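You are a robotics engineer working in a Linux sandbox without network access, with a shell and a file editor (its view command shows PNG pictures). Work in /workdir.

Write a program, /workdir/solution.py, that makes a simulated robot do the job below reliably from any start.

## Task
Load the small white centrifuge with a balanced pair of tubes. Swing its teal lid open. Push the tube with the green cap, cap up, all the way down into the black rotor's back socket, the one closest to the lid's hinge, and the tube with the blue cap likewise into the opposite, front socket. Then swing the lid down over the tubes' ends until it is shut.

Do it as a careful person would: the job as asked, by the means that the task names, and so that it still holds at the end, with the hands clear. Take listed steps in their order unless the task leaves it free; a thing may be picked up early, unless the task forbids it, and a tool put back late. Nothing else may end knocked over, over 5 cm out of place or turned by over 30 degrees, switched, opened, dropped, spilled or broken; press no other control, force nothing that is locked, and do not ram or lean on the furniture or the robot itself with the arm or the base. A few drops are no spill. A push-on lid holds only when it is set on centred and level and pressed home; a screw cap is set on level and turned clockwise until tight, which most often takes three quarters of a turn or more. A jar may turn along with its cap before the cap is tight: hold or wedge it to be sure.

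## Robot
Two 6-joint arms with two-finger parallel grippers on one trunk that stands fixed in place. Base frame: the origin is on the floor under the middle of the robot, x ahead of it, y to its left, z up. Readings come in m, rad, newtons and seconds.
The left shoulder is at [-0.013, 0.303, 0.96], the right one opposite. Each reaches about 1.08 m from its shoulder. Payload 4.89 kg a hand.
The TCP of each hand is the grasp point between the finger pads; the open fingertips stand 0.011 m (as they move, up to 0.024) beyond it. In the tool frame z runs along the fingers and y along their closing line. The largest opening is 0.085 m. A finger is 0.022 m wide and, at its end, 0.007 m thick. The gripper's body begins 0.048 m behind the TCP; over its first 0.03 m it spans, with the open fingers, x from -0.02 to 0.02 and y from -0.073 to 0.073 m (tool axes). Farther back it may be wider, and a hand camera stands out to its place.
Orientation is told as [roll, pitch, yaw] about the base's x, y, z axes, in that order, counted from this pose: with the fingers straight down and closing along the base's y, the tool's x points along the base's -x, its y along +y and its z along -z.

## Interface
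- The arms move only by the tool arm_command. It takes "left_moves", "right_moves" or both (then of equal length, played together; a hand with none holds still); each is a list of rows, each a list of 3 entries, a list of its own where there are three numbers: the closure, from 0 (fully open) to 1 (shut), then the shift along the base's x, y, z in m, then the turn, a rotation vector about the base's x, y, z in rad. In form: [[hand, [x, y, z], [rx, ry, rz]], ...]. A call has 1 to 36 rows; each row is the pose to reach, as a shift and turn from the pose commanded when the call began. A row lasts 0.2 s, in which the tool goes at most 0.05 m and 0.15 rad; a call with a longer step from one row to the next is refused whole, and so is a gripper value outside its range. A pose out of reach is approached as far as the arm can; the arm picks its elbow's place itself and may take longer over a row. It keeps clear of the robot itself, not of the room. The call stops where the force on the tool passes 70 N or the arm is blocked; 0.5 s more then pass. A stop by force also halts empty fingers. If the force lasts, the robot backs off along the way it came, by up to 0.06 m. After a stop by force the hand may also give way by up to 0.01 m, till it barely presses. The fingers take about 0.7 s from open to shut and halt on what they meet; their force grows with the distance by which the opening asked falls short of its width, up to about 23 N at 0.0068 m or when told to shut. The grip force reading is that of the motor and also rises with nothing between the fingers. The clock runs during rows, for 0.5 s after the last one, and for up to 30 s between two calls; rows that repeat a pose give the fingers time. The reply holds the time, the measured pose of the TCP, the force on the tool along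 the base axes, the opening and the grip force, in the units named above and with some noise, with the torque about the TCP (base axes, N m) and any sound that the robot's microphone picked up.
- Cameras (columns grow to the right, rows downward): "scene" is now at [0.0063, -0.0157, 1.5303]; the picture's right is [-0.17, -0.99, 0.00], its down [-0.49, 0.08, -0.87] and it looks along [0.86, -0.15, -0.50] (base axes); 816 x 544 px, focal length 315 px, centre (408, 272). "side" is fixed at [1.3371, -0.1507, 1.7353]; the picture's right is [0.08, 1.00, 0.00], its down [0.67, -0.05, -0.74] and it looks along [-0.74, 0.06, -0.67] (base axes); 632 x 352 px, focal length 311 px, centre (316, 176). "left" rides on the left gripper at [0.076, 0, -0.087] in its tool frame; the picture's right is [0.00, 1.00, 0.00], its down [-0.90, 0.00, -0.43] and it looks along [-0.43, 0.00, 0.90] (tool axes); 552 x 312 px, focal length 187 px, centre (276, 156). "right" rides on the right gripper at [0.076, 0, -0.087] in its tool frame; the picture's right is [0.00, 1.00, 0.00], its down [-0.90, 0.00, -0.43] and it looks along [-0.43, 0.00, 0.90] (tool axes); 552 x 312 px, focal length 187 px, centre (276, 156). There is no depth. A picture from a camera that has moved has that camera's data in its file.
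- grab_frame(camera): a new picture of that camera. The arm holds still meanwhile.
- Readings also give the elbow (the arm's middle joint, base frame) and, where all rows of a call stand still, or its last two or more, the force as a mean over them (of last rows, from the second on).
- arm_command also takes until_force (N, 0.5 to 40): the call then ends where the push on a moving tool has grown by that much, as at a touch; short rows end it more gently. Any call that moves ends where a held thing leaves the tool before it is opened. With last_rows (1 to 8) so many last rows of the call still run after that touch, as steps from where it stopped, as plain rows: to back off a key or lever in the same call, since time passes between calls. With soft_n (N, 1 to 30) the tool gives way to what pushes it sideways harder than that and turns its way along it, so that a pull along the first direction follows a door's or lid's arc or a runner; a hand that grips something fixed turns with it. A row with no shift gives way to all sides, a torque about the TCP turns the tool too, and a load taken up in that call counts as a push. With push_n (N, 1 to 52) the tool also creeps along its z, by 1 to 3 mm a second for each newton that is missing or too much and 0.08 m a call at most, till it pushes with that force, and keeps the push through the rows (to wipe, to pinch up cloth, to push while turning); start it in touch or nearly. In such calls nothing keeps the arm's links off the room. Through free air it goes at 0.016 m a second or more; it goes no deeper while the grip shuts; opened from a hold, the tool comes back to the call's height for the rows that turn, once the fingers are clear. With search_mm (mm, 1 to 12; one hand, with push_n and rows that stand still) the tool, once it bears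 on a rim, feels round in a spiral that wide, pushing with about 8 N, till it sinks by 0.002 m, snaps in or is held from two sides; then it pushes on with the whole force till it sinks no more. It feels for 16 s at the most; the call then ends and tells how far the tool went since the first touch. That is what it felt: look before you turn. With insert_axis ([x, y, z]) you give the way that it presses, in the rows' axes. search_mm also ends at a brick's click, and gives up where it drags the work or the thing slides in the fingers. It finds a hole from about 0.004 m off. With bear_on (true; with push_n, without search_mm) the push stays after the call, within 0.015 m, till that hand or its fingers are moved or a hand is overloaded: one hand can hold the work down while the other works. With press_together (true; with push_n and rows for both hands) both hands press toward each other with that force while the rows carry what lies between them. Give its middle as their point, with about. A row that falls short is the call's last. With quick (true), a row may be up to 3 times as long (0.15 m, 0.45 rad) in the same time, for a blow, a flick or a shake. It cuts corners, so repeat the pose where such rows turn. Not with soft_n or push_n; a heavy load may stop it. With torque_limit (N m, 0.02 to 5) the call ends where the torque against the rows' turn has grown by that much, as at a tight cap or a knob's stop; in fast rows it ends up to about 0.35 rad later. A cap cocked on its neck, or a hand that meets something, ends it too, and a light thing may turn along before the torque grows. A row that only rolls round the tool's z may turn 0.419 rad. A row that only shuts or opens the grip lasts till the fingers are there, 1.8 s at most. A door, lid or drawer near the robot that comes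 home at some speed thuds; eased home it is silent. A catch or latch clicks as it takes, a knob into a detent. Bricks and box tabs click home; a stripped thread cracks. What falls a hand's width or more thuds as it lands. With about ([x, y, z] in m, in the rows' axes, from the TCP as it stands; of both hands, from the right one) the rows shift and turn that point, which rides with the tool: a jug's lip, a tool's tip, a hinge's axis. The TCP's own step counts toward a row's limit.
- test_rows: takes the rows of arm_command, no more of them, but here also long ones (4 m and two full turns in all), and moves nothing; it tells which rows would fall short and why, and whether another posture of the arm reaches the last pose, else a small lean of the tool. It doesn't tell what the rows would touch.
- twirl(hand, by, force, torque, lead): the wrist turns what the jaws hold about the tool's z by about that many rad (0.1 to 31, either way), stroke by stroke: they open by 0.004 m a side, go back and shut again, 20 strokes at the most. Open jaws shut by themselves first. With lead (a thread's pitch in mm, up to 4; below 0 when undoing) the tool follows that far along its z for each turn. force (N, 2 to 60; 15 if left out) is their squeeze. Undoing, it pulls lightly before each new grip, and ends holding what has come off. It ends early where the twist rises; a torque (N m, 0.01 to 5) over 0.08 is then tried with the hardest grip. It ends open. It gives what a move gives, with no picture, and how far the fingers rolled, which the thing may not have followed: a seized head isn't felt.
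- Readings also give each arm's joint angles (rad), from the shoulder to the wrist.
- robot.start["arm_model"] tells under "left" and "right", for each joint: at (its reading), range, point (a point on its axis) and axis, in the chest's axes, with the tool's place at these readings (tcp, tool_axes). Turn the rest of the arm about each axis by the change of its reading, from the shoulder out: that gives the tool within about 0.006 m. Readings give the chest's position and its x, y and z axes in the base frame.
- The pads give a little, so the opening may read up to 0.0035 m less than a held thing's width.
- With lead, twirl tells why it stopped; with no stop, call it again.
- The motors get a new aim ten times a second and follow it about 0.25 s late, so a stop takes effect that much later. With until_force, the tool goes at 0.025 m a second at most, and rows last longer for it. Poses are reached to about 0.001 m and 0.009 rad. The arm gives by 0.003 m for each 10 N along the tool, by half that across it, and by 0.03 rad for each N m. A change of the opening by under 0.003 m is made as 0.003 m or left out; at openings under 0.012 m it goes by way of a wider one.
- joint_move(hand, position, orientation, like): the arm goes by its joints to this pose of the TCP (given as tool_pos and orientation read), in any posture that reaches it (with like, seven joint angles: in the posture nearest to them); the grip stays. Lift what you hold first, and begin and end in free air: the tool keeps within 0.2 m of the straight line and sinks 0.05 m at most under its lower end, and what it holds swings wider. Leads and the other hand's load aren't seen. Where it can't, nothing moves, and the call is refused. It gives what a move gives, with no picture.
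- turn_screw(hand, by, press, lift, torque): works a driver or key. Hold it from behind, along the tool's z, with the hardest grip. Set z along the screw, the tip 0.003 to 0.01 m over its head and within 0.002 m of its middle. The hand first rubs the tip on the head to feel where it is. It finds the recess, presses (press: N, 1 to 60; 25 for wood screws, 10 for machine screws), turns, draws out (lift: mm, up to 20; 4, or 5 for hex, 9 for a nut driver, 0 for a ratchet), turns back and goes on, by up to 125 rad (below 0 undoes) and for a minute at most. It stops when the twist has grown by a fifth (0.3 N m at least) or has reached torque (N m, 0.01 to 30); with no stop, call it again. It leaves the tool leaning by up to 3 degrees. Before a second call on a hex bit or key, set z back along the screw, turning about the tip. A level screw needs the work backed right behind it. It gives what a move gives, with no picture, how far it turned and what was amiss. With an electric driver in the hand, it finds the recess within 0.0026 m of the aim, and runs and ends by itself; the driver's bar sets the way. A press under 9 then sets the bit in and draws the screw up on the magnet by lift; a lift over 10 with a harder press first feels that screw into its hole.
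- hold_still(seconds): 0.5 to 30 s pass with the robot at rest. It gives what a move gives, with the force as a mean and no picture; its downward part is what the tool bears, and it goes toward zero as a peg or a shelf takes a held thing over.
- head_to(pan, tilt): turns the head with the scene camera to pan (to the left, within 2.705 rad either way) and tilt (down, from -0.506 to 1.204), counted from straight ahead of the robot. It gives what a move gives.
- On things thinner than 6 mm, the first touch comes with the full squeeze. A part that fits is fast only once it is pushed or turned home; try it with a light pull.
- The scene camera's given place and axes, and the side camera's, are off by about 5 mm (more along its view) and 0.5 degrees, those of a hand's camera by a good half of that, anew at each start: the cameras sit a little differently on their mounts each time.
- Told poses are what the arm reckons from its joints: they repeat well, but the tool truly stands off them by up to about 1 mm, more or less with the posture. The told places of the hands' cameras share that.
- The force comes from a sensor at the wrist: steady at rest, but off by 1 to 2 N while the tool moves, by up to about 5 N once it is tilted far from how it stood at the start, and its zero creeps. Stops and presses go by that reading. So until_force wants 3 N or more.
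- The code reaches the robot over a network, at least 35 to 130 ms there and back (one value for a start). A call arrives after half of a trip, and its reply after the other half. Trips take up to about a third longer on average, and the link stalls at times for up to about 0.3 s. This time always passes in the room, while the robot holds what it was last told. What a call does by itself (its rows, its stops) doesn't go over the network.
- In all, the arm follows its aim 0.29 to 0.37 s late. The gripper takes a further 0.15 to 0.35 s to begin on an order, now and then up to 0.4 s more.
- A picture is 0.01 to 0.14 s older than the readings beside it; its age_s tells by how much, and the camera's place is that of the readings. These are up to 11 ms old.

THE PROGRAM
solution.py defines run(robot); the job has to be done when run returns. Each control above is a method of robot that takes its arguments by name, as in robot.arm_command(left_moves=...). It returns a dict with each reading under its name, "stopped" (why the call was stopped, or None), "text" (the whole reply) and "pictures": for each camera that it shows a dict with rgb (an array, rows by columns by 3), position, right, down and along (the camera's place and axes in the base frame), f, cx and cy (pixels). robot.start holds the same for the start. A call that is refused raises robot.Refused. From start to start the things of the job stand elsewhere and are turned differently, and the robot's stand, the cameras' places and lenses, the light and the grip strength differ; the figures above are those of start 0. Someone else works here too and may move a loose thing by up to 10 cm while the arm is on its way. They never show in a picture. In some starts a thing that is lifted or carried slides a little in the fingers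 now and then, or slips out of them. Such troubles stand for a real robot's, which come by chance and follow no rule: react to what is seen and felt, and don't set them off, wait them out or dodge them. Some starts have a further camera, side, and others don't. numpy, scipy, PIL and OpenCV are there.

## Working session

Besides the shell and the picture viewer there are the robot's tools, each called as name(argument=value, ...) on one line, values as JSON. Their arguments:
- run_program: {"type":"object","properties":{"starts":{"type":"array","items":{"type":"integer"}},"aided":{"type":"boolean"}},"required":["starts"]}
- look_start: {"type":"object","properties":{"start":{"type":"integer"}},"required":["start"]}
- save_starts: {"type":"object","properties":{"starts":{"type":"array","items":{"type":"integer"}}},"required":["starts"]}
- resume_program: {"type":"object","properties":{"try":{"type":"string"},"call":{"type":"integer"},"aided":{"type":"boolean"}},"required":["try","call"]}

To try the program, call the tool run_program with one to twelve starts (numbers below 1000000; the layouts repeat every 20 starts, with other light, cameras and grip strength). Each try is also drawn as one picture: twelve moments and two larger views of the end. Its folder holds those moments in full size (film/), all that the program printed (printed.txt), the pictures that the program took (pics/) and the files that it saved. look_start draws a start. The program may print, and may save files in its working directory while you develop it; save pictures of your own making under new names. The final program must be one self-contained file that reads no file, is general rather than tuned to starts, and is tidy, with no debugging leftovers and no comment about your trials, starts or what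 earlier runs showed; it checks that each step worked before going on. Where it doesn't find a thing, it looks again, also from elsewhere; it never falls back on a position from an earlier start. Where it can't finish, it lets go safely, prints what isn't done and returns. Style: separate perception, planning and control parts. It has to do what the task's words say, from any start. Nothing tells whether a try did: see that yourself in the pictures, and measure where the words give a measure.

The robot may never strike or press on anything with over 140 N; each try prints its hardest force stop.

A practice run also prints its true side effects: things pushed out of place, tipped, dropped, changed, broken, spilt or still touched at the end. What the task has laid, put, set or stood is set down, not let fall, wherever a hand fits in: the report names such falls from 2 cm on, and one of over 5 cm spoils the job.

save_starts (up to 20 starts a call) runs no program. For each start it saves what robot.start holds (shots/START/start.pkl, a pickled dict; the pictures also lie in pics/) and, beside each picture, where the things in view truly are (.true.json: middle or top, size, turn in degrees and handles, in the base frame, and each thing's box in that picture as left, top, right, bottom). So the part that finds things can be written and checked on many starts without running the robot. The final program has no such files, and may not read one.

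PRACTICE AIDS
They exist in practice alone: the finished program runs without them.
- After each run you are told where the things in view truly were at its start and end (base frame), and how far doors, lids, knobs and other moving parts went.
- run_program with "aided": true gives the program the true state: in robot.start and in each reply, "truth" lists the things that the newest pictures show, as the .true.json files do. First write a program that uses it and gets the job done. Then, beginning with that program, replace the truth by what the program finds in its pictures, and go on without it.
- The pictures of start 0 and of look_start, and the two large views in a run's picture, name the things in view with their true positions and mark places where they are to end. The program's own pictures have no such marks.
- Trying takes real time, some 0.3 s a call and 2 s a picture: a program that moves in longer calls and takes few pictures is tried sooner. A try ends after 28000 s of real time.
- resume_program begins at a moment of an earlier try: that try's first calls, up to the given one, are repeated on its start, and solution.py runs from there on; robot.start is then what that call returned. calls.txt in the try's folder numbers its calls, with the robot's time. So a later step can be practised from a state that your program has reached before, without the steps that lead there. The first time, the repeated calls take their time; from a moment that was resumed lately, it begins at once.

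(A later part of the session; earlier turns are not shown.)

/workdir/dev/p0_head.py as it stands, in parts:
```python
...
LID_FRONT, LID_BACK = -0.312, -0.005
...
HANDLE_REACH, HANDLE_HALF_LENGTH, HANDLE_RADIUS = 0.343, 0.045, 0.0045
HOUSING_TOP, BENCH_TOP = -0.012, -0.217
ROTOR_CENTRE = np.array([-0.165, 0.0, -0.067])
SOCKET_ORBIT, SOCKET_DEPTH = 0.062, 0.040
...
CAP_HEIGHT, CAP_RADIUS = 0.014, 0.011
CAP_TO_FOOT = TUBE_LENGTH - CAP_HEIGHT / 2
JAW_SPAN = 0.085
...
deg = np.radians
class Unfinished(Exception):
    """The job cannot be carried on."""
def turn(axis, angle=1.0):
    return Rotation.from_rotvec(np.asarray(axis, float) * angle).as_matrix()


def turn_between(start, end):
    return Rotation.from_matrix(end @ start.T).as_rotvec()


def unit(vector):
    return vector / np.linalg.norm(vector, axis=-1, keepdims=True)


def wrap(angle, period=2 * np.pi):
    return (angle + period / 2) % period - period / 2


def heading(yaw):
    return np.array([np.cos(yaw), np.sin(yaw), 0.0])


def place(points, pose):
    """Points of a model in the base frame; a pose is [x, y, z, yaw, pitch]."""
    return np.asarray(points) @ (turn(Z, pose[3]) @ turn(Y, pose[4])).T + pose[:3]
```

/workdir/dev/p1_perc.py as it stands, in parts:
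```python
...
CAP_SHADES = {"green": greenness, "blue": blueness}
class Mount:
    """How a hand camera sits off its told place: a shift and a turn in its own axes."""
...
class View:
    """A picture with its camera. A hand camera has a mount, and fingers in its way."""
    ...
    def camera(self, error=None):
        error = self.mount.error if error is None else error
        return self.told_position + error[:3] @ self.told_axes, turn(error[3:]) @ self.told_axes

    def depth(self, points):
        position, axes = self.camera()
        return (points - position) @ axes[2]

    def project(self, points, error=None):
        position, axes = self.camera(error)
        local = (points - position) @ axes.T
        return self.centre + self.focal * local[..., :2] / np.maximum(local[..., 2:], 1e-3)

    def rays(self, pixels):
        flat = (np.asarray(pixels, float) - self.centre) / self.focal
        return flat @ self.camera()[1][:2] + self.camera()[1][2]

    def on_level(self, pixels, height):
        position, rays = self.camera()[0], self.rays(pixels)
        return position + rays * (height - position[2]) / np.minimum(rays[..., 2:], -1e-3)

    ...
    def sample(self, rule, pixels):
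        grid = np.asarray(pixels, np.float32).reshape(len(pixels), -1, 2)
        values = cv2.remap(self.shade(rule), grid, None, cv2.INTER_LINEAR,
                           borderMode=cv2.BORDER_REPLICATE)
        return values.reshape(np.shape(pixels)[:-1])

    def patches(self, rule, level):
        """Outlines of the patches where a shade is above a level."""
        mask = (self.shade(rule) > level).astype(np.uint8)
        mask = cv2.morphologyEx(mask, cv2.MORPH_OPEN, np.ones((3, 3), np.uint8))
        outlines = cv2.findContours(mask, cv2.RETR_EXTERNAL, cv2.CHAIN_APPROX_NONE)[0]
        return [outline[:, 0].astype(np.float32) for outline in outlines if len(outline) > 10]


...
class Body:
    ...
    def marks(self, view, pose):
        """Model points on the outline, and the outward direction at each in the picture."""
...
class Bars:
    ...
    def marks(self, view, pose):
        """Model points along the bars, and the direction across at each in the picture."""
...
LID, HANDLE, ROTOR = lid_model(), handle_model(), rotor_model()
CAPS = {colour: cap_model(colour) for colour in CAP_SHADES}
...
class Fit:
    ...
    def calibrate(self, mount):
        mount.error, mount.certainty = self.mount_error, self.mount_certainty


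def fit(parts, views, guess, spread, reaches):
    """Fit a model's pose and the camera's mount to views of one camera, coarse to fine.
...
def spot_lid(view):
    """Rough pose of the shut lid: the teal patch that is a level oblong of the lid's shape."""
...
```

```bash
cd /workdir/dev; cat >> p1_perc.py <<'EOF'


def fit_shut_lid(views, guess):
    """The shut lid, by its teal outline and then by its handle; None if the views don't show it."""
    rough = fit([LID], views, guess, np.array([0.05, 0.05, 0.05, 0.1, 0]), (20, 12, 6))
    found = fit([LID, HANDLE], views, rough.pose, np.array([0.05, 0.05, 0.05, 0.1, 0]), (8, 5, 3, 2))
    return found if found.support[0] > 0.4 and found.support[1] > 0.6 else None


def lid_angle(views, hinge, guess):
    """How far the lid stands open; None if the views don't show it."""
    best = None
    for angle in [guess, *deg(np.arange(0, 96, 6))]:
        found = fit([LID], views, np.r_[hinge[:4], angle], np.array([0, 0, 0, 0, 0.3]), (12, 6, 3))
        if found.support[0] > (best.support[0] + 0.1 if best else 0.4):
            best = found
    return best.pose[4] if best else None


def fit_rotor(views, guess):
    """The rotor, by the bright rims of its sockets; None if the views don't show it."""
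    rims = ROTOR.marks(views[0], guess)[0]
    mouths = np.array([SOCKET_ORBIT * heading(k * np.pi / 2) for k in range(4)])

    def contrast(pose):
        return sum(np.median(view.sample(brightness, view.project(place(rims, pose))))
                   - np.median(view.sample(brightness, view.project(place(mouths, pose))))
                   for view in views)

    shifts = (-0.005, 0, 0.005)
    trials = [guess + [dx, dy, dz, spin, 0] for dx, dy, dz in product(shifts, repeat=3)
              for spin in deg(np.arange(-45, 45, 3))]
    found = fit([ROTOR], views, max(trials, key=contrast), np.array([0.02, 0.02, 0.02, 0.2, 0]), (4, 3, 2))
    return found if found.support[0] > 0.6 else None


def spot_caps(view, colour, heights):
    """Pixels of the patches that have a cap's colour, shape and size at one of two heights or between."""
    spots = []
    for level in (0.10, 0.15, 0.21):
        for outline in view.patches(CAP_SHADES[colour], level):
            middle, sides, _ = cv2.minAreaRect(outline)
            middle, sides = np.array(middle), np.array(sides) + 1
            if view.rays(middle)[2] > -0.2 or any(np.linalg.norm(middle - spot) < 5 for spot in spots):
                continue
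            depths = [view.depth(view.on_level(middle, height)) for height in heights]
            small, large = (2 * CAP_RADIUS * view.focal / depth for depth in (max(depths), min(depths)))
            slant = np.linalg.norm(view.rays(middle))
            solid = cv2.contourArea(outline) > 0.8 * cv2.contourArea(cv2.convexHull(outline))
            if solid and min(sides) > 0.5 * small and max(sides) < 1.45 * large * slant + 2:
                spots.append(middle)
    return spots


def fit_upright_cap(views, colour, guess):
    """The middle of an upright tube's cap; None if the views don't all show it."""
    found = fit([CAPS[colour]], views, np.r_[guess, 0, 0], np.array([0.02, 0.02, 0.02, 0, 0]), (8, 4, 3))
    inner = [np.median(view.sample(CAP_SHADES[colour], view.project(
        place(0.6 * CAPS[colour].points, found.pose)))) for view in views]
    return found.pose[:3] if found.support[0] > 0.65 and min(inner) > 0.1 else None


def rack_direction(view, cap):
    """The level direction from a cap along the yellow rack that it stands in; None without a rack."""
    for outline in view.patches(yellowness, 0.35):
        flat = view.on_level(outline, cap[2] - 0.06)[:, :2].astype(np.float32)
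        corners = cv2.boxPoints(cv2.minAreaRect(flat))
        side = max(corners[1] - corners[0], corners[2] - corners[1], key=np.linalg.norm)
        inward = corners.mean(axis=0) - cap[:2]
        if np.linalg.norm(side) > 0.1 and np.linalg.norm(inward) < 0.09:
            return unit(np.r_[side if side @ inward > 0 else -side, 0])
    return None


EOF
cat > p2_plan.py <<'EOF'
# ======================================================================================
# Planning
# ======================================================================================

FINGERS_DOWN = np.diag([-1.0, 1.0, -1.0])
LEAST_ELBOW_BEND = 0.35
BAR_DEPTH = 0.005
WIDEST_SWING = deg(88)
CARRY_CLEARANCE = 0.035


@dataclass
class Pose:
    position: np.ndarray
    rotation: np.ndarray

    def shifted(self, shift):
        return Pose(self.position + shift, self.rotation)

    def backed(self, distance):
        return self.shifted(-distance * self.rotation[:, 2])


def tool(tilt=0.0, yaw=0.0, roll=0.0):
    """Fingers tilted from straight down toward a heading, and rolled about their own axis."""
    return turn(Z, yaw) @ turn(Y, -tilt) @ FINGERS_DOWN @ turn(Z, roll)


class Chain:
    """One arm's kinematics, to tell which poses it reaches with some bend left in the elbow."""

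    def __init__(self, start, hand):
        model = start["arm_model"][hand]
        chest, origin = np.array(start["chest axes"]), np.array(start["chest position"])
        self.joints = np.linalg.norm(model["axis"], axis=1) > 0.5
        self.rest = np.array(model["at"])[self.joints]
        self.axes = unit(np.array(model["axis"])[self.joints] @ chest)
        self.points = np.array(model["point"])[self.joints] @ chest + origin
        self.tool = Pose(np.array(model["tcp"]) @ chest + origin, (np.array(model["tool_axes"]) @ chest).T)
        self.low, self.high = (np.array(model["range"])[self.joints] + [0.05, -0.05]).T
        self.low[2] = LEAST_ELBOW_BEND

    def forward(self, angles):
        rotation, shift, points, axes = np.eye(3), np.zeros(3), [], []
        for point, axis, angle in zip(self.points, self.axes, angles - self.rest):
            points.append(rotation @ point + shift)
            axes.append(rotation @ axis)
            rotation = rotation @ turn(axis, angle)
            shift = points[-1] - rotation @ point
        pose = Pose(rotation @ self.tool.position + shift, rotation @ self.tool.rotation)
        return pose, np.array(points), np.array(axes)

    def solve(self, goal):
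        """Joint angles for a pose, in the posture that the arm starts in; None if out of reach."""
        angles = self.rest.copy()
        for _ in range(60):
            pose, points, axes = self.forward(angles)
            miss = np.r_[goal.position - pose.position, 0.3 * turn_between(pose.rotation, goal.rotation)]
            if np.linalg.norm(miss) < 2e-4:
                return angles
            slopes = np.hstack([np.cross(axes, pose.position - points), 0.3 * axes]).T
            step = slopes.T @ np.linalg.solve(slopes @ slopes.T + 1e-4 * np.eye(6), miss)
            angles = np.clip(angles + step * min(1, 0.3 / np.abs(step).max()), self.low, self.high)
        return None

    def reaches(self, *poses):
        return all(self.solve(pose) is not None for pose in poses)


class Planner:
    """Tool poses for one arm at the centrifuge."""

    def __init__(self, chain, hinge):
        self.chain = chain
        self.hinge = hinge

    @property
    def yaw(self):
        return self.hinge[3]

    @property
    def side(self):
        """1 if the arm comes from the centrifuge's right, -1 if from its left."""
        return 1 if (self.hinge[:3] - self.chain.points[0]) @ heading(self.yaw + np.pi / 2) > 0 else -1

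    def point(self, local):
        return place(local, self.hinge)

    def local(self, point):
        return (point - self.hinge[:3]) @ turn(Z, self.yaw)

    def level(self, local_height):
        return self.hinge[2] + local_height

    def bar(self, angle):
        return self.point(turn(Y, angle) @ (-HANDLE_REACH * X))

    def handle_grip(self, angle):
        """The jaws round the handle's bar. The hand stays nearly level, so the bar turns in them."""
        dip = np.interp(angle, [0, deg(75)], deg([30, 3]))
        level = tool(np.pi / 2, self.side * deg(15), self.side * np.pi / 2)
        return Pose(self.bar(angle), turn(Z, self.yaw) @ turn(Y, dip) @ level).backed(BAR_DEPTH)

    def angle_at(self, pose):
        """The lid's angle when a hand at this pose holds the bar."""
        local = self.local(pose.backed(-BAR_DEPTH).position)
        return np.arctan2(local[2], -local[0])

    def widest_swing(self):
        angles = np.arange(WIDEST_SWING, 0, -deg(1))
        return next((angle for angle in angles if self.chain.reaches(self.handle_grip(angle))), 0.0)

    def handle_lookouts(self):
        """Views from three sides, which also bring out the error of the camera's mount."""
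        views = ((35, -80, 0.11), (12, 0, 0.15), (35, 80, 0.11))
        return [Pose(self.bar(0), tool(deg(tilt), self.yaw, self.side * deg(roll))).backed(distance)
                for tilt, roll, distance in views]

    def least_tilt(self, position, first):
        """The tilt of the fingers, from a first choice on, with which the arm gets to a position."""
        for tilt in np.arange(first, deg(41), deg(2.5)):
            if self.chain.reaches(Pose(position, tool(tilt, self.yaw))):
                return tilt
        raise Unfinished("the rotor is out of reach")

    def rotor_lookouts(self):
        above = self.point(ROTOR_CENTRE + [-0.04, 0, 0.14])
        tilt = self.least_tilt(above, deg(12.5))
        poses = [Pose(above, tool(tilt, self.yaw, self.side * deg(roll))) for roll in (75, -75, 0)]
        return poses + [Pose(above + 0.03 * heading(self.yaw) - 0.02 * Z, tool(deg(30), self.yaw))]

    def sockets(self, rotor):
        """The mouths of the socket closest to the hinge and of the opposite one."""
        out = SOCKET_ORBIT * heading(self.yaw + wrap(rotor[3] - self.yaw, np.pi / 2))
        return rotor[:3] + out, rotor[:3] - out

    def over(self, point):
        """Where the hand is when a tube hangs over a point, clear of the housing."""
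        return np.r_[point[:2], self.level(HOUSING_TOP) + CAP_TO_FOOT + CARRY_CLEARANCE]

    def socket_hover(self, mouth):
        return Pose(self.over(mouth), tool(self.least_tilt(self.over(mouth), deg(15)), self.yaw))

    def gate(self, rotation):
        """A pose in front of the housing, from which the ways to the rotor and the bench are free."""
        return Pose(self.point([LID_FRONT - 0.1, 0, 0.15]), rotation)

    def carry(self, start, hover):
        """Straight up out of the rack, up to the housing's height in front of it, then over it."""
        lifted = start.shifted(0.08 * Z)
        local = self.local(lifted.position)
        local[0] = max(local[0], min(local[0] + 0.1, LID_FRONT - 0.08))
        midway = turn(turn_between(start.rotation, hover.rotation), 0.5) @ start.rotation
        return [lifted, Pose(self.over(self.point(local)), midway), hover]

    def bench_lookouts(self):
        spots = [(-0.55, 0), (-0.68, 0), (-0.55, -0.25), (-0.55, 0.25)]
        return [self.point([x, y, BENCH_TOP + CAP_TO_FOOT]) for x, y in spots]


EOF
cat > p3_ctrl.py <<'EOF'
# ======================================================================================
# Control
# ======================================================================================

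class Slipped(Exception):
    """What the jaws held has left them."""


class Arm:
    """One arm with its gripper and its camera."""

    def __init__(self, robot, hand):
        self.robot, self.hand = robot, hand
        self.readings = robot.start
        self.mount = Mount()
        self.closure = float(np.clip(1 - self.gap / JAW_SPAN, 0, 1))

    @property
    def pose(self):
        rotation = Rotation.from_euler("xyz", self.readings[f"{self.hand}_orientation"]).as_matrix()
        return Pose(np.array(self.readings[f"{self.hand}_tool_pos"]), rotation @ FINGERS_DOWN)

    @property
    def force(self):
        return np.array(self.readings[f"{self.hand}_force"])

    @property
    def gap(self):
        return self.readings[f"{self.hand}_gripper_width"]

    def play(self, origin, poses, **options):
        """Send poses as rows that count from an origin. Returns why the arm stopped, or None."""
        for first in range(0, len(poses), 36):
            batch = poses[first:first + 36]
            rows = [[self.closure, (pose.position - origin.position).tolist(),
                     turn_between(origin.rotation, pose.rotation).tolist()] for pose in batch]
            self.readings = self.robot.arm_command(**{f"{self.hand}_moves": rows}, **options)
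            if self.readings["stopped"]:
                return self.readings["stopped"]
            origin = batch[-1]
        return None

    def steps(self, goals, stride):
        poses = [self.pose]
        for goal in goals:
            last = poses[-1]
            shift, twist = goal.position - last.position, turn_between(last.rotation, goal.rotation)
            count = int(max(np.linalg.norm(shift) / stride, np.linalg.norm(twist) / 0.13)) + 1
            poses += [Pose(last.position + shift * k / count, turn(twist, k / count) @ last.rotation)
                      for k in range(1, count + 1)]
        return poses[1:] + poses[-1:]

    def move(self, *goals, stride=0.04):
        """Go through free air by way of some poses."""
        stopped = self.play(self.pose, self.steps(goals, stride))
        if stopped and "left the tool" in stopped:
            raise Slipped
        if np.linalg.norm(self.pose.position - goals[-1].position) > 0.01:
            raise Unfinished(f"the {self.hand} arm didn't get where it was sent ({stopped})")

    def feel(self, goal, force):
        """Go slowly to a pose, or until something pushes back. Returns whether it did."""
        stopped = self.play(self.pose, self.steps([goal], 0.005), until_force=force)
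        if stopped and "left the tool" in stopped:
            raise Slipped
        return bool(stopped)

    def jaws(self, gap):
        self.closure = float(1 - gap / JAW_SPAN)
        self.play(self.pose, [self.pose] * 2)

    def look(self):
        picture = self.robot.grab_frame(camera=self.hand)["pictures"][self.hand]
        return View(picture, self.mount, self.gap)

    def look_from(self, *goals):
        self.move(*goals)
        return self.look()


class Job:
    """The steps of the job, each with its check."""

    def __init__(self, robot):
        self.robot = robot
        self.arm = self.plan = self.rotor = None
        self.lid = 0.0
        self.left_to_do = ["open the lid", "load the green tube", "load the blue tube", "shut the lid"]

    def do(self):
        self.find_centrifuge()
        self.open_lid()
        self.left_to_do.pop(0)
        self.find_rotor()
        for colour, mouth in zip(("green", "blue"), self.plan.sockets(self.rotor)):
            self.load(colour, mouth)
            self.left_to_do.pop(0)
        self.shut_lid()
        self.left_to_do.pop(0)
        self.withdraw()

    def head_view(self, pan, tilt):
        self.robot.head_to(pan=float(pan), tilt=float(tilt))
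        return View(self.robot.grab_frame(camera="scene")["pictures"]["scene"])

    # ---- the centrifuge and its lid

    def find_centrifuge(self):
        arms = {hand: Arm(self.robot, hand) for hand in ("left", "right")}
        hinge = spot_lid(View(self.robot.start["pictures"]["scene"]))
        for pan, tilt in ((0, 0.65), (-0.5, 0.65), (0.5, 0.65), (0, 0.9), (0, 0.4)):
            if hinge is None:
                hinge = spot_lid(self.head_view(pan, tilt))
        if hinge is None:
            raise Unfinished("the centrifuge wasn't found")
        worker, idler = ("right", "left") if hinge[1] < 0 else ("left", "right")
        aside = Chain(self.robot.start, idler).points[0] + [0.27, 0, 0.44]
        arms[idler].move(Pose(aside, FINGERS_DOWN))
        self.arm, self.plan = arms[worker], Planner(Chain(self.robot.start, worker), hinge)

        for rise in (0, 0.03, 0.06):
            views = [self.arm.look_from(pose.shifted(rise * Z)) for pose in self.plan.handle_lookouts()]
            found = fit_shut_lid(views, self.plan.hinge)
            if found:
                self.plan.hinge = found.pose
                views.append(self.arm.look_from(self.plan.handle_grip(0).backed(0.08)))
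                found = fit_shut_lid(views, found.pose) or found
                found.calibrate(self.arm.mount)
                self.plan.hinge = found.pose
                return
        raise Unfinished("the lid's handle wasn't found")

    def holds_bar(self):
        return 0.006 < self.arm.gap < 0.014

    def take_handle(self):
        grip = self.plan.handle_grip(self.lid)
        self.arm.jaws(self.handle_gap())
        self.arm.move(grip.backed(0.04))
        self.arm.feel(grip, 8)
        self.arm.jaws(0)
        return self.holds_bar()

    def handle_gap(self):
        """With the lid up, the lower finger has only the slot between bar and lid to open into."""
        return np.interp(self.lid, deg([0, 40]), [0.034, 0.024])

    def leave_handle(self):
        self.arm.jaws(self.handle_gap())
        self.arm.move(self.arm.pose.backed(0.09), stride=0.02)

    def swing_by(self, change):
        """Lead the held handle along a piece of its arc, and give way to any pull across the arc."""
        along = unit(self.plan.bar(self.lid + 1e-3) - self.plan.bar(self.lid))
        across = self.arm.force - along * (self.arm.force @ along)
        give = 0.0002 * max(np.linalg.norm(across) - 4, 0) * unit(across + 1e-9)
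        poses = [self.plan.handle_grip(self.lid + change * share).shifted(give * share)
                 for share in (1 / 3, 2 / 3, 1)]
        stopped = self.arm.play(self.plan.handle_grip(self.lid), poses)
        self.lid += change
        return not stopped and self.holds_bar()

    def swing_to(self, goal):
        """Swing the held lid, in short pieces near the catch. Returns whether the grip lasted."""
        while abs(goal - self.lid) > 1e-4:
            piece = deg(2.5) if self.lid < deg(7) else deg(7)
            if not self.swing_by(np.clip(goal - self.lid, -piece, piece)):
                return False
        return True

    def press_home(self):
        """Ease the lid down through its catch until it bears on the housing."""
        while self.arm.force[2] < 55 and self.lid > -deg(5):
            if self.plan.angle_at(self.arm.pose) < deg(0.8) and self.arm.force[2] > 10:
                return
            if not self.swing_by(-deg(0.7)):
                return

    def check_lid(self):
        """Look at how far the lid stands open. The hand's own reckoning is kept where the two agree."""
        self.lid = max(self.lid, 0)
        seen = lid_angle([self.arm.look()], self.plan.hinge, self.lid)
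        if seen is None:
            seen = lid_angle([self.head_view(np.arctan2(*self.plan.hinge[1::-1]), 0.5)], self.plan.hinge, self.lid)
        if seen is None:
            raise Unfinished("the lid can't be seen")
        if abs(seen - self.lid) > deg(2):
            self.lid = max(seen, 0)
        return seen

    def face_handle(self):
        """Back away to where the lid can't be, then come up to the handle."""
        near = self.plan.handle_grip(self.lid).backed(0.09)
        if np.linalg.norm(near.position - self.arm.pose.position) > 0.04:
            self.arm.move(self.plan.gate(self.arm.pose.rotation), self.plan.gate(near.rotation), near)

    def open_lid(self):
        goal = self.plan.widest_swing()
        for _ in range(4):
            self.face_handle()
            if self.take_handle():
                self.swing_to(goal)
                self.lid = self.plan.angle_at(self.arm.pose)
            self.leave_handle()
            if self.check_lid() > goal - deg(5):
                return
        raise Unfinished("the lid doesn't stay open")

    def shut_lid(self):
        for _ in range(4):
            self.face_handle()
            self.check_lid()
            self.face_handle()
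            if self.take_handle():
                if self.swing_to(min(self.lid, deg(2))):
                    self.press_home()
                self.lid = self.plan.angle_at(self.arm.pose)
            self.leave_handle()
            if self.check_lid() < deg(0.8):
                return
        raise Unfinished("the lid doesn't shut")

    # ---- the rotor and the tubes

    def find_rotor(self):
        lookouts = self.plan.rotor_lookouts()
        self.arm.move(self.plan.gate(self.arm.pose.rotation).shifted(0.1 * Z))
        self.arm.jaws(JAW_SPAN)
        guess = np.r_[self.plan.point(ROTOR_CENTRE), self.plan.yaw, 0]
        for rise in (0, 0.03, 0.06):
            views = [self.arm.look_from(pose.backed(rise)) for pose in lookouts]
            found = fit_rotor(views, guess)
            if found:
                found.calibrate(self.arm.mount)
                self.rotor = found.pose
                return
        raise Unfinished("the rotor's sockets weren't found")

    def find_tube(self, colour):
        level = self.plan.level(BENCH_TOP + CAP_TO_FOOT)
        upright = tool(0, self.plan.yaw)
        self.arm.move(self.plan.gate(self.arm.pose.rotation), self.plan.gate(upright))
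        for spot in self.plan.bench_lookouts():
            view = self.arm.look_from(Pose(spot + 0.3 * Z, upright))
            places = [view.on_level(pixel, level) for pixel in spot_caps(view, colour, (level - 0.02, level + 0.02))]
            for rough in sorted(places, key=lambda point: rack_direction(view, point) is None):
                near = self.arm.look_from(Pose(rough + 0.15 * Z, upright))
                cap = fit_upright_cap([view, near], colour, rough)
                if cap is not None and rack_direction(near, cap) is not None:
                    return cap, near
        raise Unfinished(f"the {colour} tube wasn't found")

    def pick(self, colour, hover):
        cap, first = self.find_tube(colour)
        inward = rack_direction(first, cap)
        rotation = turn(Z, np.arctan2(inward[1], inward[0]) - self.plan.yaw) @ hover.rotation
        self.arm.jaws(0.042)
        views = [first]
        for height in (0.10, 0.05):
            views.append(self.arm.look_from(Pose(cap + height * Z, rotation)))
            cap = fit_upright_cap(views, colour, cap)
            if cap is None:
                return False
        if self.arm.feel(Pose(cap, rotation), 5):
            return False
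        self.arm.jaws(0)
        return abs(self.arm.gap - 2 * CAP_RADIUS) < 0.004

    def insert(self, mouth, hover):
        seated = Pose(mouth + (CAP_TO_FOOT - SOCKET_DEPTH) * Z, hover.rotation)
        for dx, dy in ((0, 0), (3, 0), (-3, 0), (0, 3), (0, -3), (6, 0), (-6, 0)):
            aim = seated.shifted(turn(Z, self.plan.yaw) @ [dx, dy, 0] / 1000)
            self.arm.move(aim.shifted((SOCKET_DEPTH + 0.03) * Z), stride=0.02)
            self.arm.feel(aim.shifted(-0.012 * Z), 6)
            if self.arm.pose.position[2] - seated.position[2] < SOCKET_DEPTH - 0.008:
                self.arm.feel(aim.shifted(-0.012 * Z), 12)
                return True
        return False

    def is_seated(self, colour, mouth):
        goal = mouth + (CAP_TO_FOOT - SOCKET_DEPTH) * Z
        views = [self.arm.look(), self.arm.look_from(self.plan.rotor_lookouts()[2])]
        cap = fit_upright_cap(views, colour, goal)
        return cap is not None and np.linalg.norm((cap - goal)[:2]) < 0.009 and abs(cap[2] - goal[2]) < 0.005

    def load(self, colour, mouth):
        hover = self.plan.socket_hover(mouth)
        for _ in range(3):
            if not self.pick(colour, hover):
                self.arm.jaws(0.042)
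                self.arm.move(self.arm.pose.shifted(0.15 * Z))
                continue
            self.arm.move(*self.plan.carry(self.arm.pose, hover))
            if not self.insert(mouth, hover):
                raise Unfinished(f"the {colour} tube doesn't go into its socket")
            self.arm.jaws(0.042)
            self.arm.move(self.arm.pose.shifted(0.04 * Z), hover.shifted(-0.03 * Z), stride=0.02)
            self.arm.jaws(JAW_SPAN)
            if self.is_seated(colour, mouth):
                return
        raise Unfinished(f"the {colour} tube couldn't be loaded")

    def withdraw(self):
        self.arm.move(self.arm.pose.shifted(0.15 * Z))


def run(robot):
    job = Job(robot)
    try:
        job.do()
    except (Unfinished, Slipped, robot.Refused) as trouble:
        print(f"Stopped: {trouble!r}. Not done: {', '.join(job.left_to_do)}.")
EOF
cat > p9_dev.py <<'EOF'


# ---- development wrapper
import pickle as _pickle, inspect as _inspect, time as _time
_real_run = run
class _Proxy:
    def __init__(s, robot):
        s._r = robot; s.Refused = robot.Refused; s.rec = []; s.last = robot.start
        s.start = {k: v for k, v in robot.start.items() if k != "truth"}
        s.rec.append(dict(name="start", stack=[], kw={}, reply=robot.start))
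    def __getattr__(s, name):
        f = getattr(s._r, name)
        def call(**kw):
            st = [fr.function for fr in _inspect.stack(0)[1:]]
            st = st[:st.index("run")] if "run" in st else st
            if _HOOK: _HOOK(s, name, kw, st)
            r = f(**kw); s.last = r
            s.rec.append(dict(name=name, stack=st[::-1], kw=kw, reply=r))
            return {k: v for k, v in r.items() if k != "truth"}
        return call
_HOOK = None
_P = None
def _spy(name):
    f = globals()[name]
    def g(*a, **k):
        t = _time.process_time(); r = f(*a, **k)
        _P.rec.append(dict(name="spy", fn=name, args=[x for x in a if isinstance(x, (str, np.ndarray, float))], out=(vars(r) if hasattr(r, "__dict__") else r), dt=_time.process_time() - t))
        return r
    globals()[name] = g
for _n in [n for n in ("spot_lid", "fit_shut_lid", "lid_angle", "fit_rotor", "fit_upright_cap", "fit_tube", "locate_tube") if n in globals()]: _spy(_n)
def run(robot):
    global _P
    _P = _Proxy(robot)
    try:
        _real_run(_P)
    finally:
        _pickle.dump(_P.rec, open("rec.pkl", "wb"))
EOF
cat > build.sh <<'EOF'
#!/bin/bash
cd /workdir/dev
if [ "$1" = dev ]; then cat p0_head.py p1_perc.py p2_plan.py p3_ctrl.py p9_dev.py $2 > ../solution.py; else cat p0_head.py p1_perc.py p2_plan.py p3_ctrl.py > ../solution.py; fi
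python3 -m py_compile ../solution.py && echo built
EOF
chmod +x build.sh; ./build.sh dev; cat > t8.py <<'EOF'
exec(open('p0_head.py').read()+open('p1_perc.py').read()+open('p2_plan.py').read())
import pickle,json,time
np.set_printoptions(precision=3,suppress=True,linewidth=200)
for i in (0,1,2,8,10,17):
    st=pickle.load(open(f'../shots/{i}/start.pkl','rb')); T=json.load(open(f'../shots/{i}/pics/000_scene.true.json'))['things']
    h=np.r_[T[0]['pivot'],0,0]; t=time.time()
    P=Planner(Chain(st,'right' if h[1]<0 else 'left'),h)
    rot=np.r_[P.point(ROTOR_CENTRE),0,0]
    print(i,h[:2],np.degrees(P.widest_swing()),[np.degrees(np.arccos(-P.socket_hover(m).rotation[2,2])).round(1) for m in P.sockets(rot)],P.chain.reaches(*P.handle_lookouts()),[P.chain.reaches(p) for p in P.rotor_lookouts()],round(time.time()-t,2))
EOF
python3 t8.py
```

```text
built
0 [ 1.095 -0.15 ] 81.99999999999999 [np.float64(30.0), np.float64(15.0)] True [True, True, True, True] 0.13
1 [ 1.045 -0.05 ] 84.99999999999999 [np.float64(27.5), np.float64(15.0)] True [True, True, True, True] 0.09
2 [ 1.045 -0.15 ] 88.0 [np.float64(20.0), np.float64(15.0)] True [True, True, True, True] 0.03
8 [ 1.045 -0.2  ] 88.0 [np.float64(15.0), np.float64(15.0)] True [True, True, True, True] 0.01
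10 [ 1.045 -0.1  ] 88.0 [np.float64(22.5), np.float64(15.0)] True [True, True, True, True] 0.04
17 [1.045 0.15 ] 88.0 [np.float64(17.5), np.float64(15.0)] True [True, True, True, True] 0.02
```

```bash
cd /workdir/dev; wc -l p*.py; cat build.sh; cat p0_head.py p1_perc.py
```

```text
   63 p0_head.py
  346 p1_perc.py
  160 p2_plan.py
  312 p3_ctrl.py
   37 p9_dev.py
   19 pk.py
  937 total
#!/bin/bash
cd /workdir/dev
if [ "$1" = dev ]; then cat p0_head.py p1_perc.py p2_plan.py p3_ctrl.py p9_dev.py $2 > ../solution.py; else cat p0_head.py p1_perc.py p2_plan.py p3_ctrl.py > ../solution.py; fi
python3 -m py_compile ../solution.py && echo built
"""Load the centrifuge: open the lid, seat the green and the blue tube in the rotor, shut the lid.

Perception  fits models of the lid, the rotor and the tubes to pictures.
Planning    turns what was seen into tool poses that the arm can reach.
Control     moves the arm, checks each step and repairs what went wrong.

Lengths are in m, angles in rad and forces in N, all in the robot's base frame.
"""
from dataclasses import dataclass
from itertools import product

import cv2
import numpy as np
from scipy.linalg import block_diag
from scipy.spatial.transform import Rotation

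# Sizes of the things. The centrifuge's frame has its origin in the middle of the hinge,
# x toward the back and z up.
LID_FRONT, LID_BACK = -0.312, -0.005
LID_HALF_WIDTH, LID_HALF_THICKNESS, LID_ROUNDING = 0.160, 0.011, 0.008
HANDLE_REACH, HANDLE_HALF_LENGTH, HANDLE_RADIUS = 0.343, 0.045, 0.0045
HOUSING_TOP, BENCH_TOP = -0.012, -0.217
ROTOR_CENTRE = np.array([-0.165, 0.0, -0.067])
SOCKET_ORBIT, SOCKET_DEPTH = 0.062, 0.040
RIM_HALF_SIDE, RIM_HALF_WIDTH = 0.0155, 0.0022
TUBE_LENGTH, TUBE_RADIUS = 0.085, 0.010
CAP_HEIGHT, CAP_RADIUS = 0.014, 0.011
CAP_TO_FOOT = TUBE_LENGTH - CAP_HEIGHT / 2
JAW_SPAN = 0.085

X, Y, Z = np.eye(3)
deg = np.radians


class Unfinished(Exception):
    """The job cannot be carried on."""


def turn(axis, angle=1.0):
    return Rotation.from_rotvec(np.asarray(axis, float) * angle).as_matrix()


def turn_between(start, end):
    return Rotation.from_matrix(end @ start.T).as_rotvec()


def unit(vector):
    return vector / np.linalg.norm(vector, axis=-1, keepdims=True)


def wrap(angle, period=2 * np.pi):
    return (angle + period / 2) % period - period / 2


def heading(yaw):
    return np.array([np.cos(yaw), np.sin(yaw), 0.0])


def place(points, pose):
    """Points of a model in the base frame; a pose is [x, y, z, yaw, pitch]."""
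    return np.asarray(points) @ (turn(Z, pose[3]) @ turn(Y, pose[4])).T + pose[:3]


# ======================================================================================
# Perception
# ======================================================================================

def tealness(r, g, b):
    return (np.minimum(g, b + 0.06 * g) - r - 1.5 * np.maximum(b - g, 0)) / (g + 30)


def greenness(r, g, b):
    return np.minimum(g - r, 2 * (g - b)) / (g + 30)


def blueness(r, g, b):
    return (b - np.maximum(r, g)) / (b + 30)


def yellowness(r, g, b):
    return (np.minimum(r, g) - b - 2 * np.maximum(r - g - 0.15 * r, 0)) / (r + 30)


def brightness(r, g, b):
    return (r + g + b) / 765


def darkness(r, g, b):
    return -brightness(r, g, b)


CAP_SHADES = {"green": greenness, "blue": blueness}


class Mount:
    """How a hand camera sits off its told place: a shift and a turn in its own axes."""

    def __init__(self):
        self.error = np.zeros(6)
        self.certainty = np.diag(1 / np.array([0.003, 0.003, 0.004, 0.006, 0.006, 0.006]) ** 2)


class View:
    """A picture with its camera. A hand camera has a mount, and fingers in its way."""

    def __init__(self, picture, mount=None, jaw_gap=None):
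        self.rgb = np.asarray(picture["rgb"], np.float32)
        self.told_position = np.asarray(picture["position"], float)
        self.told_axes = np.array([picture[key] for key in ("right", "down", "along")], float)
        self.focal = picture["f"]
        self.centre = np.array([picture["cx"], picture["cy"]]) - 0.5
        self.mount = mount or Mount()
        self.jaw_gap = jaw_gap
        self.shades = {}

    def camera(self, error=None):
        error = self.mount.error if error is None else error
        return self.told_position + error[:3] @ self.told_axes, turn(error[3:]) @ self.told_axes

    def depth(self, points):
        position, axes = self.camera()
        return (points - position) @ axes[2]

    def project(self, points, error=None):
        position, axes = self.camera(error)
        local = (points - position) @ axes.T
        return self.centre + self.focal * local[..., :2] / np.maximum(local[..., 2:], 1e-3)

    def rays(self, pixels):
        flat = (np.asarray(pixels, float) - self.centre) / self.focal
        return flat @ self.camera()[1][:2] + self.camera()[1][2]

    def on_level(self, pixels, height):
        position, rays = self.camera()[0], self.rays(pixels)
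        return position + rays * (height - position[2]) / np.minimum(rays[..., 2:], -1e-3)

    def shows(self, pixels):
        """Which pixels lie in the picture and clear of the fingers."""
        size = np.array(self.rgb.shape[1::-1])
        inside = np.all((pixels > 3) & (pixels < size - 4), axis=-1)
        if self.jaw_gap is None:
            return inside
        across, down = np.moveaxis((pixels - self.centre) / self.focal, -1, 0)
        between = (np.abs(across) < 4 * self.jaw_gap - 0.04) & (down < 0.6)
        return inside & ((down < 0.05) | between)

    def shade(self, rule):
        if rule not in self.shades:
            smooth = cv2.GaussianBlur(self.rgb, (0, 0), 0.8)
            self.shades[rule] = rule(*np.moveaxis(smooth, -1, 0)).astype(np.float32)
        return self.shades[rule]

    def sample(self, rule, pixels):
        grid = np.asarray(pixels, np.float32).reshape(len(pixels), -1, 2)
        values = cv2.remap(self.shade(rule), grid, None, cv2.INTER_LINEAR,
                           borderMode=cv2.BORDER_REPLICATE)
        return values.reshape(np.shape(pixels)[:-1])

    def patches(self, rule, level):
        """Outlines of the patches where a shade is above a level."""
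        mask = (self.shade(rule) > level).astype(np.uint8)
        mask = cv2.morphologyEx(mask, cv2.MORPH_OPEN, np.ones((3, 3), np.uint8))
        outlines = cv2.findContours(mask, cv2.RETR_EXTERNAL, cv2.CHAIN_APPROX_NONE)[0]
        return [outline[:, 0].astype(np.float32) for outline in outlines if len(outline) > 10]


@dataclass
class Body:
    """A convex body whose shade drops at its outline."""
    points: np.ndarray
    rule: callable
    spacing: float
    noise: float

    def marks(self, view, pose):
        """Model points on the outline, and the outward direction at each in the picture."""
        ahead = self.points[view.depth(place(self.points, pose)) > 0.03]
        if len(ahead) < 8:
            return np.zeros((0, 3)), np.zeros((0, 2))
        pixels = view.project(place(ahead, pose))
        hull = cv2.convexHull(pixels.astype(np.float32), returnPoints=False)[:, 0]
        hull = np.append(hull, hull[0])
        sides = np.diff(pixels[hull], axis=0)
        along = np.append(0, np.cumsum(np.linalg.norm(sides, axis=1)))
        steps = np.linspace(0, along[-1], int(np.clip(along[-1] / self.spacing, 16, 600)), False)
        points = np.column_stack([np.interp(steps, along, ahead[hull, i]) for i in range(3)])
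        sides = unit(sides[np.searchsorted(along, steps, "right") - 1])
        return points, np.column_stack([sides[:, 1], -sides[:, 0]])

    def response(self, view, pixels, normals, depths):
        return view.sample(self.rule, pixels - normals) - view.sample(self.rule, pixels + normals)


@dataclass
class Bars:
    """Thin straight bars whose shade drops at both their sides."""
    ends: np.ndarray
    half_width: float
    rule: callable
    noise: float

    def marks(self, view, pose):
        """Model points along the bars, and the direction across at each in the picture."""
        points, ways = [], []
        for start, end in self.ends:
            count = int(np.linalg.norm(end - start) / 0.004) + 1
            points.append(np.linspace(start, end, count))
            ways.append(np.tile(0.001 * unit(end - start), (count, 1)))
        points, ways = np.vstack(points), np.vstack(ways)
        sides = view.project(place(points + ways, pose)) - view.project(place(points, pose))
        sides = unit(sides + 1e-9)
        return points, np.column_stack([sides[:, 1], -sides[:, 0]])

    def response(self, view, pixels, normals, depths):
        half = (self.half_width * view.focal / depths)[:, None, None]
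        drops = [view.sample(self.rule, pixels + side * (half - 1) * normals)
                 - view.sample(self.rule, pixels + side * (half + 1) * normals) for side in (-1, 1)]
        return np.sqrt(np.maximum(drops[0], 0) * np.maximum(drops[1], 0))


def lid_model():
    reach = [np.linspace(LID_FRONT + LID_ROUNDING, LID_BACK - LID_ROUNDING, 5),
             np.linspace(-1, 1, 5) * (LID_HALF_WIDTH - LID_ROUNDING),
             np.array([-1, 1]) * (LID_HALF_THICKNESS - LID_ROUNDING)]
    ball = unit(np.array([way for way in product((-1, 0, 1), repeat=3) if any(way)], float))
    points = (np.array(list(product(*reach)))[:, None] + LID_ROUNDING * ball).reshape(-1, 3)
    return Body(points, tealness, spacing=6, noise=6.0)


def handle_model():
    bar, half = -HANDLE_REACH, HANDLE_HALF_LENGTH
    ends = [[[bar, 0.013 - half, 0], [bar, half - 0.013, 0]]]
    ends += [[[bar + 0.012, side * half, 0], [bar + 0.024, side * half, 0]] for side in (-1, 1)]
    return Bars(np.array(ends), HANDLE_RADIUS, darkness, noise=1.2)


def rotor_model():
    quarters = [turn(Z, k * np.pi / 2) for k in range(4)]
    side = np.array([[1, -0.7, 0], [1, 0.7, 0]]) * RIM_HALF_SIDE
    ends = [(side @ edge.T + SOCKET_ORBIT * X) @ socket.T for socket, edge in product(quarters, quarters)]
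    return Bars(np.array(ends), RIM_HALF_WIDTH, brightness, noise=2.0)


def cap_model(colour):
    ring = CAP_RADIUS * np.array([heading(a) for a in np.linspace(0, 2 * np.pi, 32, False)])
    points = np.vstack([ring + side * CAP_HEIGHT / 2 * Z for side in (-1, 1)])
    return Body(points, CAP_SHADES[colour], spacing=2, noise=2.0)


LID, HANDLE, ROTOR = lid_model(), handle_model(), rotor_model()
CAPS = {colour: cap_model(colour) for colour in CAP_SHADES}


def trace(part, view, pose, reach):
    """Seek a part's edges within so many pixels of where a pose puts them."""
    points, normals = part.marks(view, pose)
    depths = view.depth(place(points, pose))
    pixels = view.project(place(points, pose))
    keep = view.shows(pixels) & (depths > 0.03)
    points, normals, depths, pixels = points[keep], normals[keep], depths[keep], pixels[keep]
    if not len(points):
        return points, normals, pixels, np.zeros(0, bool)
    offsets = np.arange(-reach, reach + 0.01, 0.25)
    lines = pixels[:, None] + offsets[:, None] * normals[:, None]
    strength = part.response(view, lines, normals[:, None], depths)
    best = np.argmax(strength * (1 - 0.3 * (offsets / reach) ** 2), axis=1)
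    found = lines[np.arange(len(best)), best]
    return points, normals, found, (strength.max(axis=1) > 0.02) & view.shows(found)


@dataclass
class Fit:
    pose: np.ndarray
    support: list
    mount_error: np.ndarray
    mount_certainty: np.ndarray

    def calibrate(self, mount):
        mount.error, mount.certainty = self.mount_error, self.mount_certainty


def fit(parts, views, guess, spread, reaches):
    """Fit a model's pose and the camera's mount to views of one camera, coarse to fine.

    The support tells for each part what share of its edges was found where the fit has them.
    """
    mount = views[0].mount
    prior = np.r_[guess, mount.error]
    certainty = block_diag(np.diag(1 / np.maximum(spread, 1e-6) ** 2), mount.certainty)
    state = prior.copy()
    for reach in reaches:
        mount.error = state[5:].copy()
        traces = [(view, *trace(part, view, state[:5], reach)) for part, view in product(parts, views)]
        owners = np.repeat(np.arange(len(traces)) // len(views), [len(t[1]) for t in traces])
        seen = np.concatenate([t[4] for t in traces])
        trust = seen / np.array([part.noise for part in parts])[owners] ** 2

        def misses(at):
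            return np.concatenate([((view.project(place(points, at[:5]), at[5:]) - found) * normals).sum(1)
                                   for view, points, normals, found, _ in traces])

        for _ in range(4):
            miss = misses(state)
            slopes = np.column_stack([(misses(state + step) - miss) / 1e-5 for step in 1e-5 * np.eye(11)])
            weights = trust / (1 + (miss / max(0.8, reach / 4)) ** 2)
            normal = slopes.T @ (weights[:, None] * slopes) + certainty
            state -= np.linalg.solve(normal, slopes.T @ (weights * miss) + certainty @ (state - prior))
    mount.error = prior[5:]
    hits = seen & (np.abs(misses(state)) < 1.5)
    support = [hits[owners == i].sum() / max(np.sum(owners == i), 12) for i in range(len(parts))]
    return Fit(state[:5], support, state[5:], np.linalg.inv(np.linalg.inv(normal)[5:, 5:]))


def spot_lid(view):
    """Rough pose of the shut lid: the teal patch that is a level oblong of the lid's shape."""
    eye = view.camera()[0]
    length, width = LID_BACK - LID_FRONT, 2 * LID_HALF_WIDTH
    best = None
    for level in (0.05, 0.08, 0.11, 0.15):
        for outline in view.patches(tealness, level):
            if cv2.contourArea(outline) < 900 or view.rays(outline)[:, 2].max() > -0.1:
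                continue
            flat = (view.on_level(outline, eye[2] - 1) - eye)[:, :2].astype(np.float32)
            middle, sides, angle = cv2.minAreaRect(flat)
            drop = np.sqrt(1.08 * length * width / np.prod(sides))
            if max(sides) > 1.4 * min(sides) or cv2.contourArea(flat) < 0.75 * np.prod(sides):
                continue
            yaw = wrap(deg(angle), np.pi / 2)
            hinge = eye + drop * np.array([*middle, -1]) - heading(yaw) * (LID_FRONT + LID_BACK) / 2
            if np.linalg.norm(hinge - eye) > 1.8:
                continue
            found = fit([LID], [view], np.r_[hinge, yaw, 0], np.array([0.1, 0.1, 0.1, 0.3, 0]), (8, 5, 3))
            if found.support[0] > (best.support[0] if best else 0.6):
                best = found
    return best.pose if best else None


def fit_shut_lid(views, guess):
    """The shut lid, by its teal outline and then by its handle; None if the views don't show it."""
    rough = fit([LID], views, guess, np.array([0.05, 0.05, 0.05, 0.1, 0]), (20, 12, 6))
    found = fit([LID, HANDLE], views, rough.pose, np.array([0.05, 0.05, 0.05, 0.1, 0]), (8, 5, 3, 2))
    return found if found.support[0] > 0.4 and found.support[1] > 0.6 else None


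def lid_angle(views, hinge, guess):
    """How far the lid stands open; None if the views don't show it."""
    best = None
    for angle in [guess, *deg(np.arange(0, 96, 6))]:
        found = fit([LID], views, np.r_[hinge[:4], angle], np.array([0, 0, 0, 0, 0.3]), (12, 6, 3))
        if found.support[0] > (best.support[0] + 0.1 if best else 0.4):
            best = found
    return best.pose[4] if best else None


def fit_rotor(views, guess):
    """The rotor, by the bright rims of its sockets; None if the views don't show it."""
    rims = ROTOR.marks(views[0], guess)[0]
    mouths = np.array([SOCKET_ORBIT * heading(k * np.pi / 2) for k in range(4)])

    def contrast(pose):
        return sum(np.median(view.sample(brightness, view.project(place(rims, pose))))
                   - np.median(view.sample(brightness, view.project(place(mouths, pose))))
                   for view in views)

    shifts = (-0.005, 0, 0.005)
    trials = [guess + [dx, dy, dz, spin, 0] for dx, dy, dz in product(shifts, repeat=3)
              for spin in deg(np.arange(-45, 45, 3))]
    found = fit([ROTOR], views, max(trials, key=contrast), np.array([0.02, 0.02, 0.02, 0.2, 0]), (4, 3, 2))
    return found if found.support[0] > 0.6 else None


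def spot_caps(view, colour, heights):
    """Pixels of the patches that have a cap's colour, shape and size at one of two heights or between."""
    spots = []
    for level in (0.10, 0.15, 0.21):
        for outline in view.patches(CAP_SHADES[colour], level):
            middle, sides, _ = cv2.minAreaRect(outline)
            middle, sides = np.array(middle), np.array(sides) + 1
            if view.rays(middle)[2] > -0.2 or any(np.linalg.norm(middle - spot) < 5 for spot in spots):
                continue
            depths = [view.depth(view.on_level(middle, height)) for height in heights]
            small, large = (2 * CAP_RADIUS * view.focal / depth for depth in (max(depths), min(depths)))
            slant = np.linalg.norm(view.rays(middle))
            solid = cv2.contourArea(outline) > 0.8 * cv2.contourArea(cv2.convexHull(outline))
            if solid and min(sides) > 0.5 * small and max(sides) < 1.45 * large * slant + 2:
                spots.append(middle)
    return spots


def fit_upright_cap(views, colour, guess):
    """The middle of an upright tube's cap; None if the views don't all show it."""
    found = fit([CAPS[colour]], views, np.r_[guess, 0, 0], np.array([0.02, 0.02, 0.02, 0, 0]), (8, 4, 3))
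    inner = [np.median(view.sample(CAP_SHADES[colour], view.project(
        place(0.6 * CAPS[colour].points, found.pose)))) for view in views]
    return found.pose[:3] if found.support[0] > 0.65 and min(inner) > 0.1 else None


def rack_direction(view, cap):
    """The level direction from a cap along the yellow rack that it stands in; None without a rack."""
    for outline in view.patches(yellowness, 0.35):
        flat = view.on_level(outline, cap[2] - 0.06)[:, :2].astype(np.float32)
        corners = cv2.boxPoints(cv2.minAreaRect(flat))
        side = max(corners[1] - corners[0], corners[2] - corners[1], key=np.linalg.norm)
        inward = corners.mean(axis=0) - cap[:2]
        if np.linalg.norm(side) > 0.1 and np.linalg.norm(inward) < 0.09:
            return unit(np.r_[side if side @ inward > 0 else -side, 0])
    return None
```

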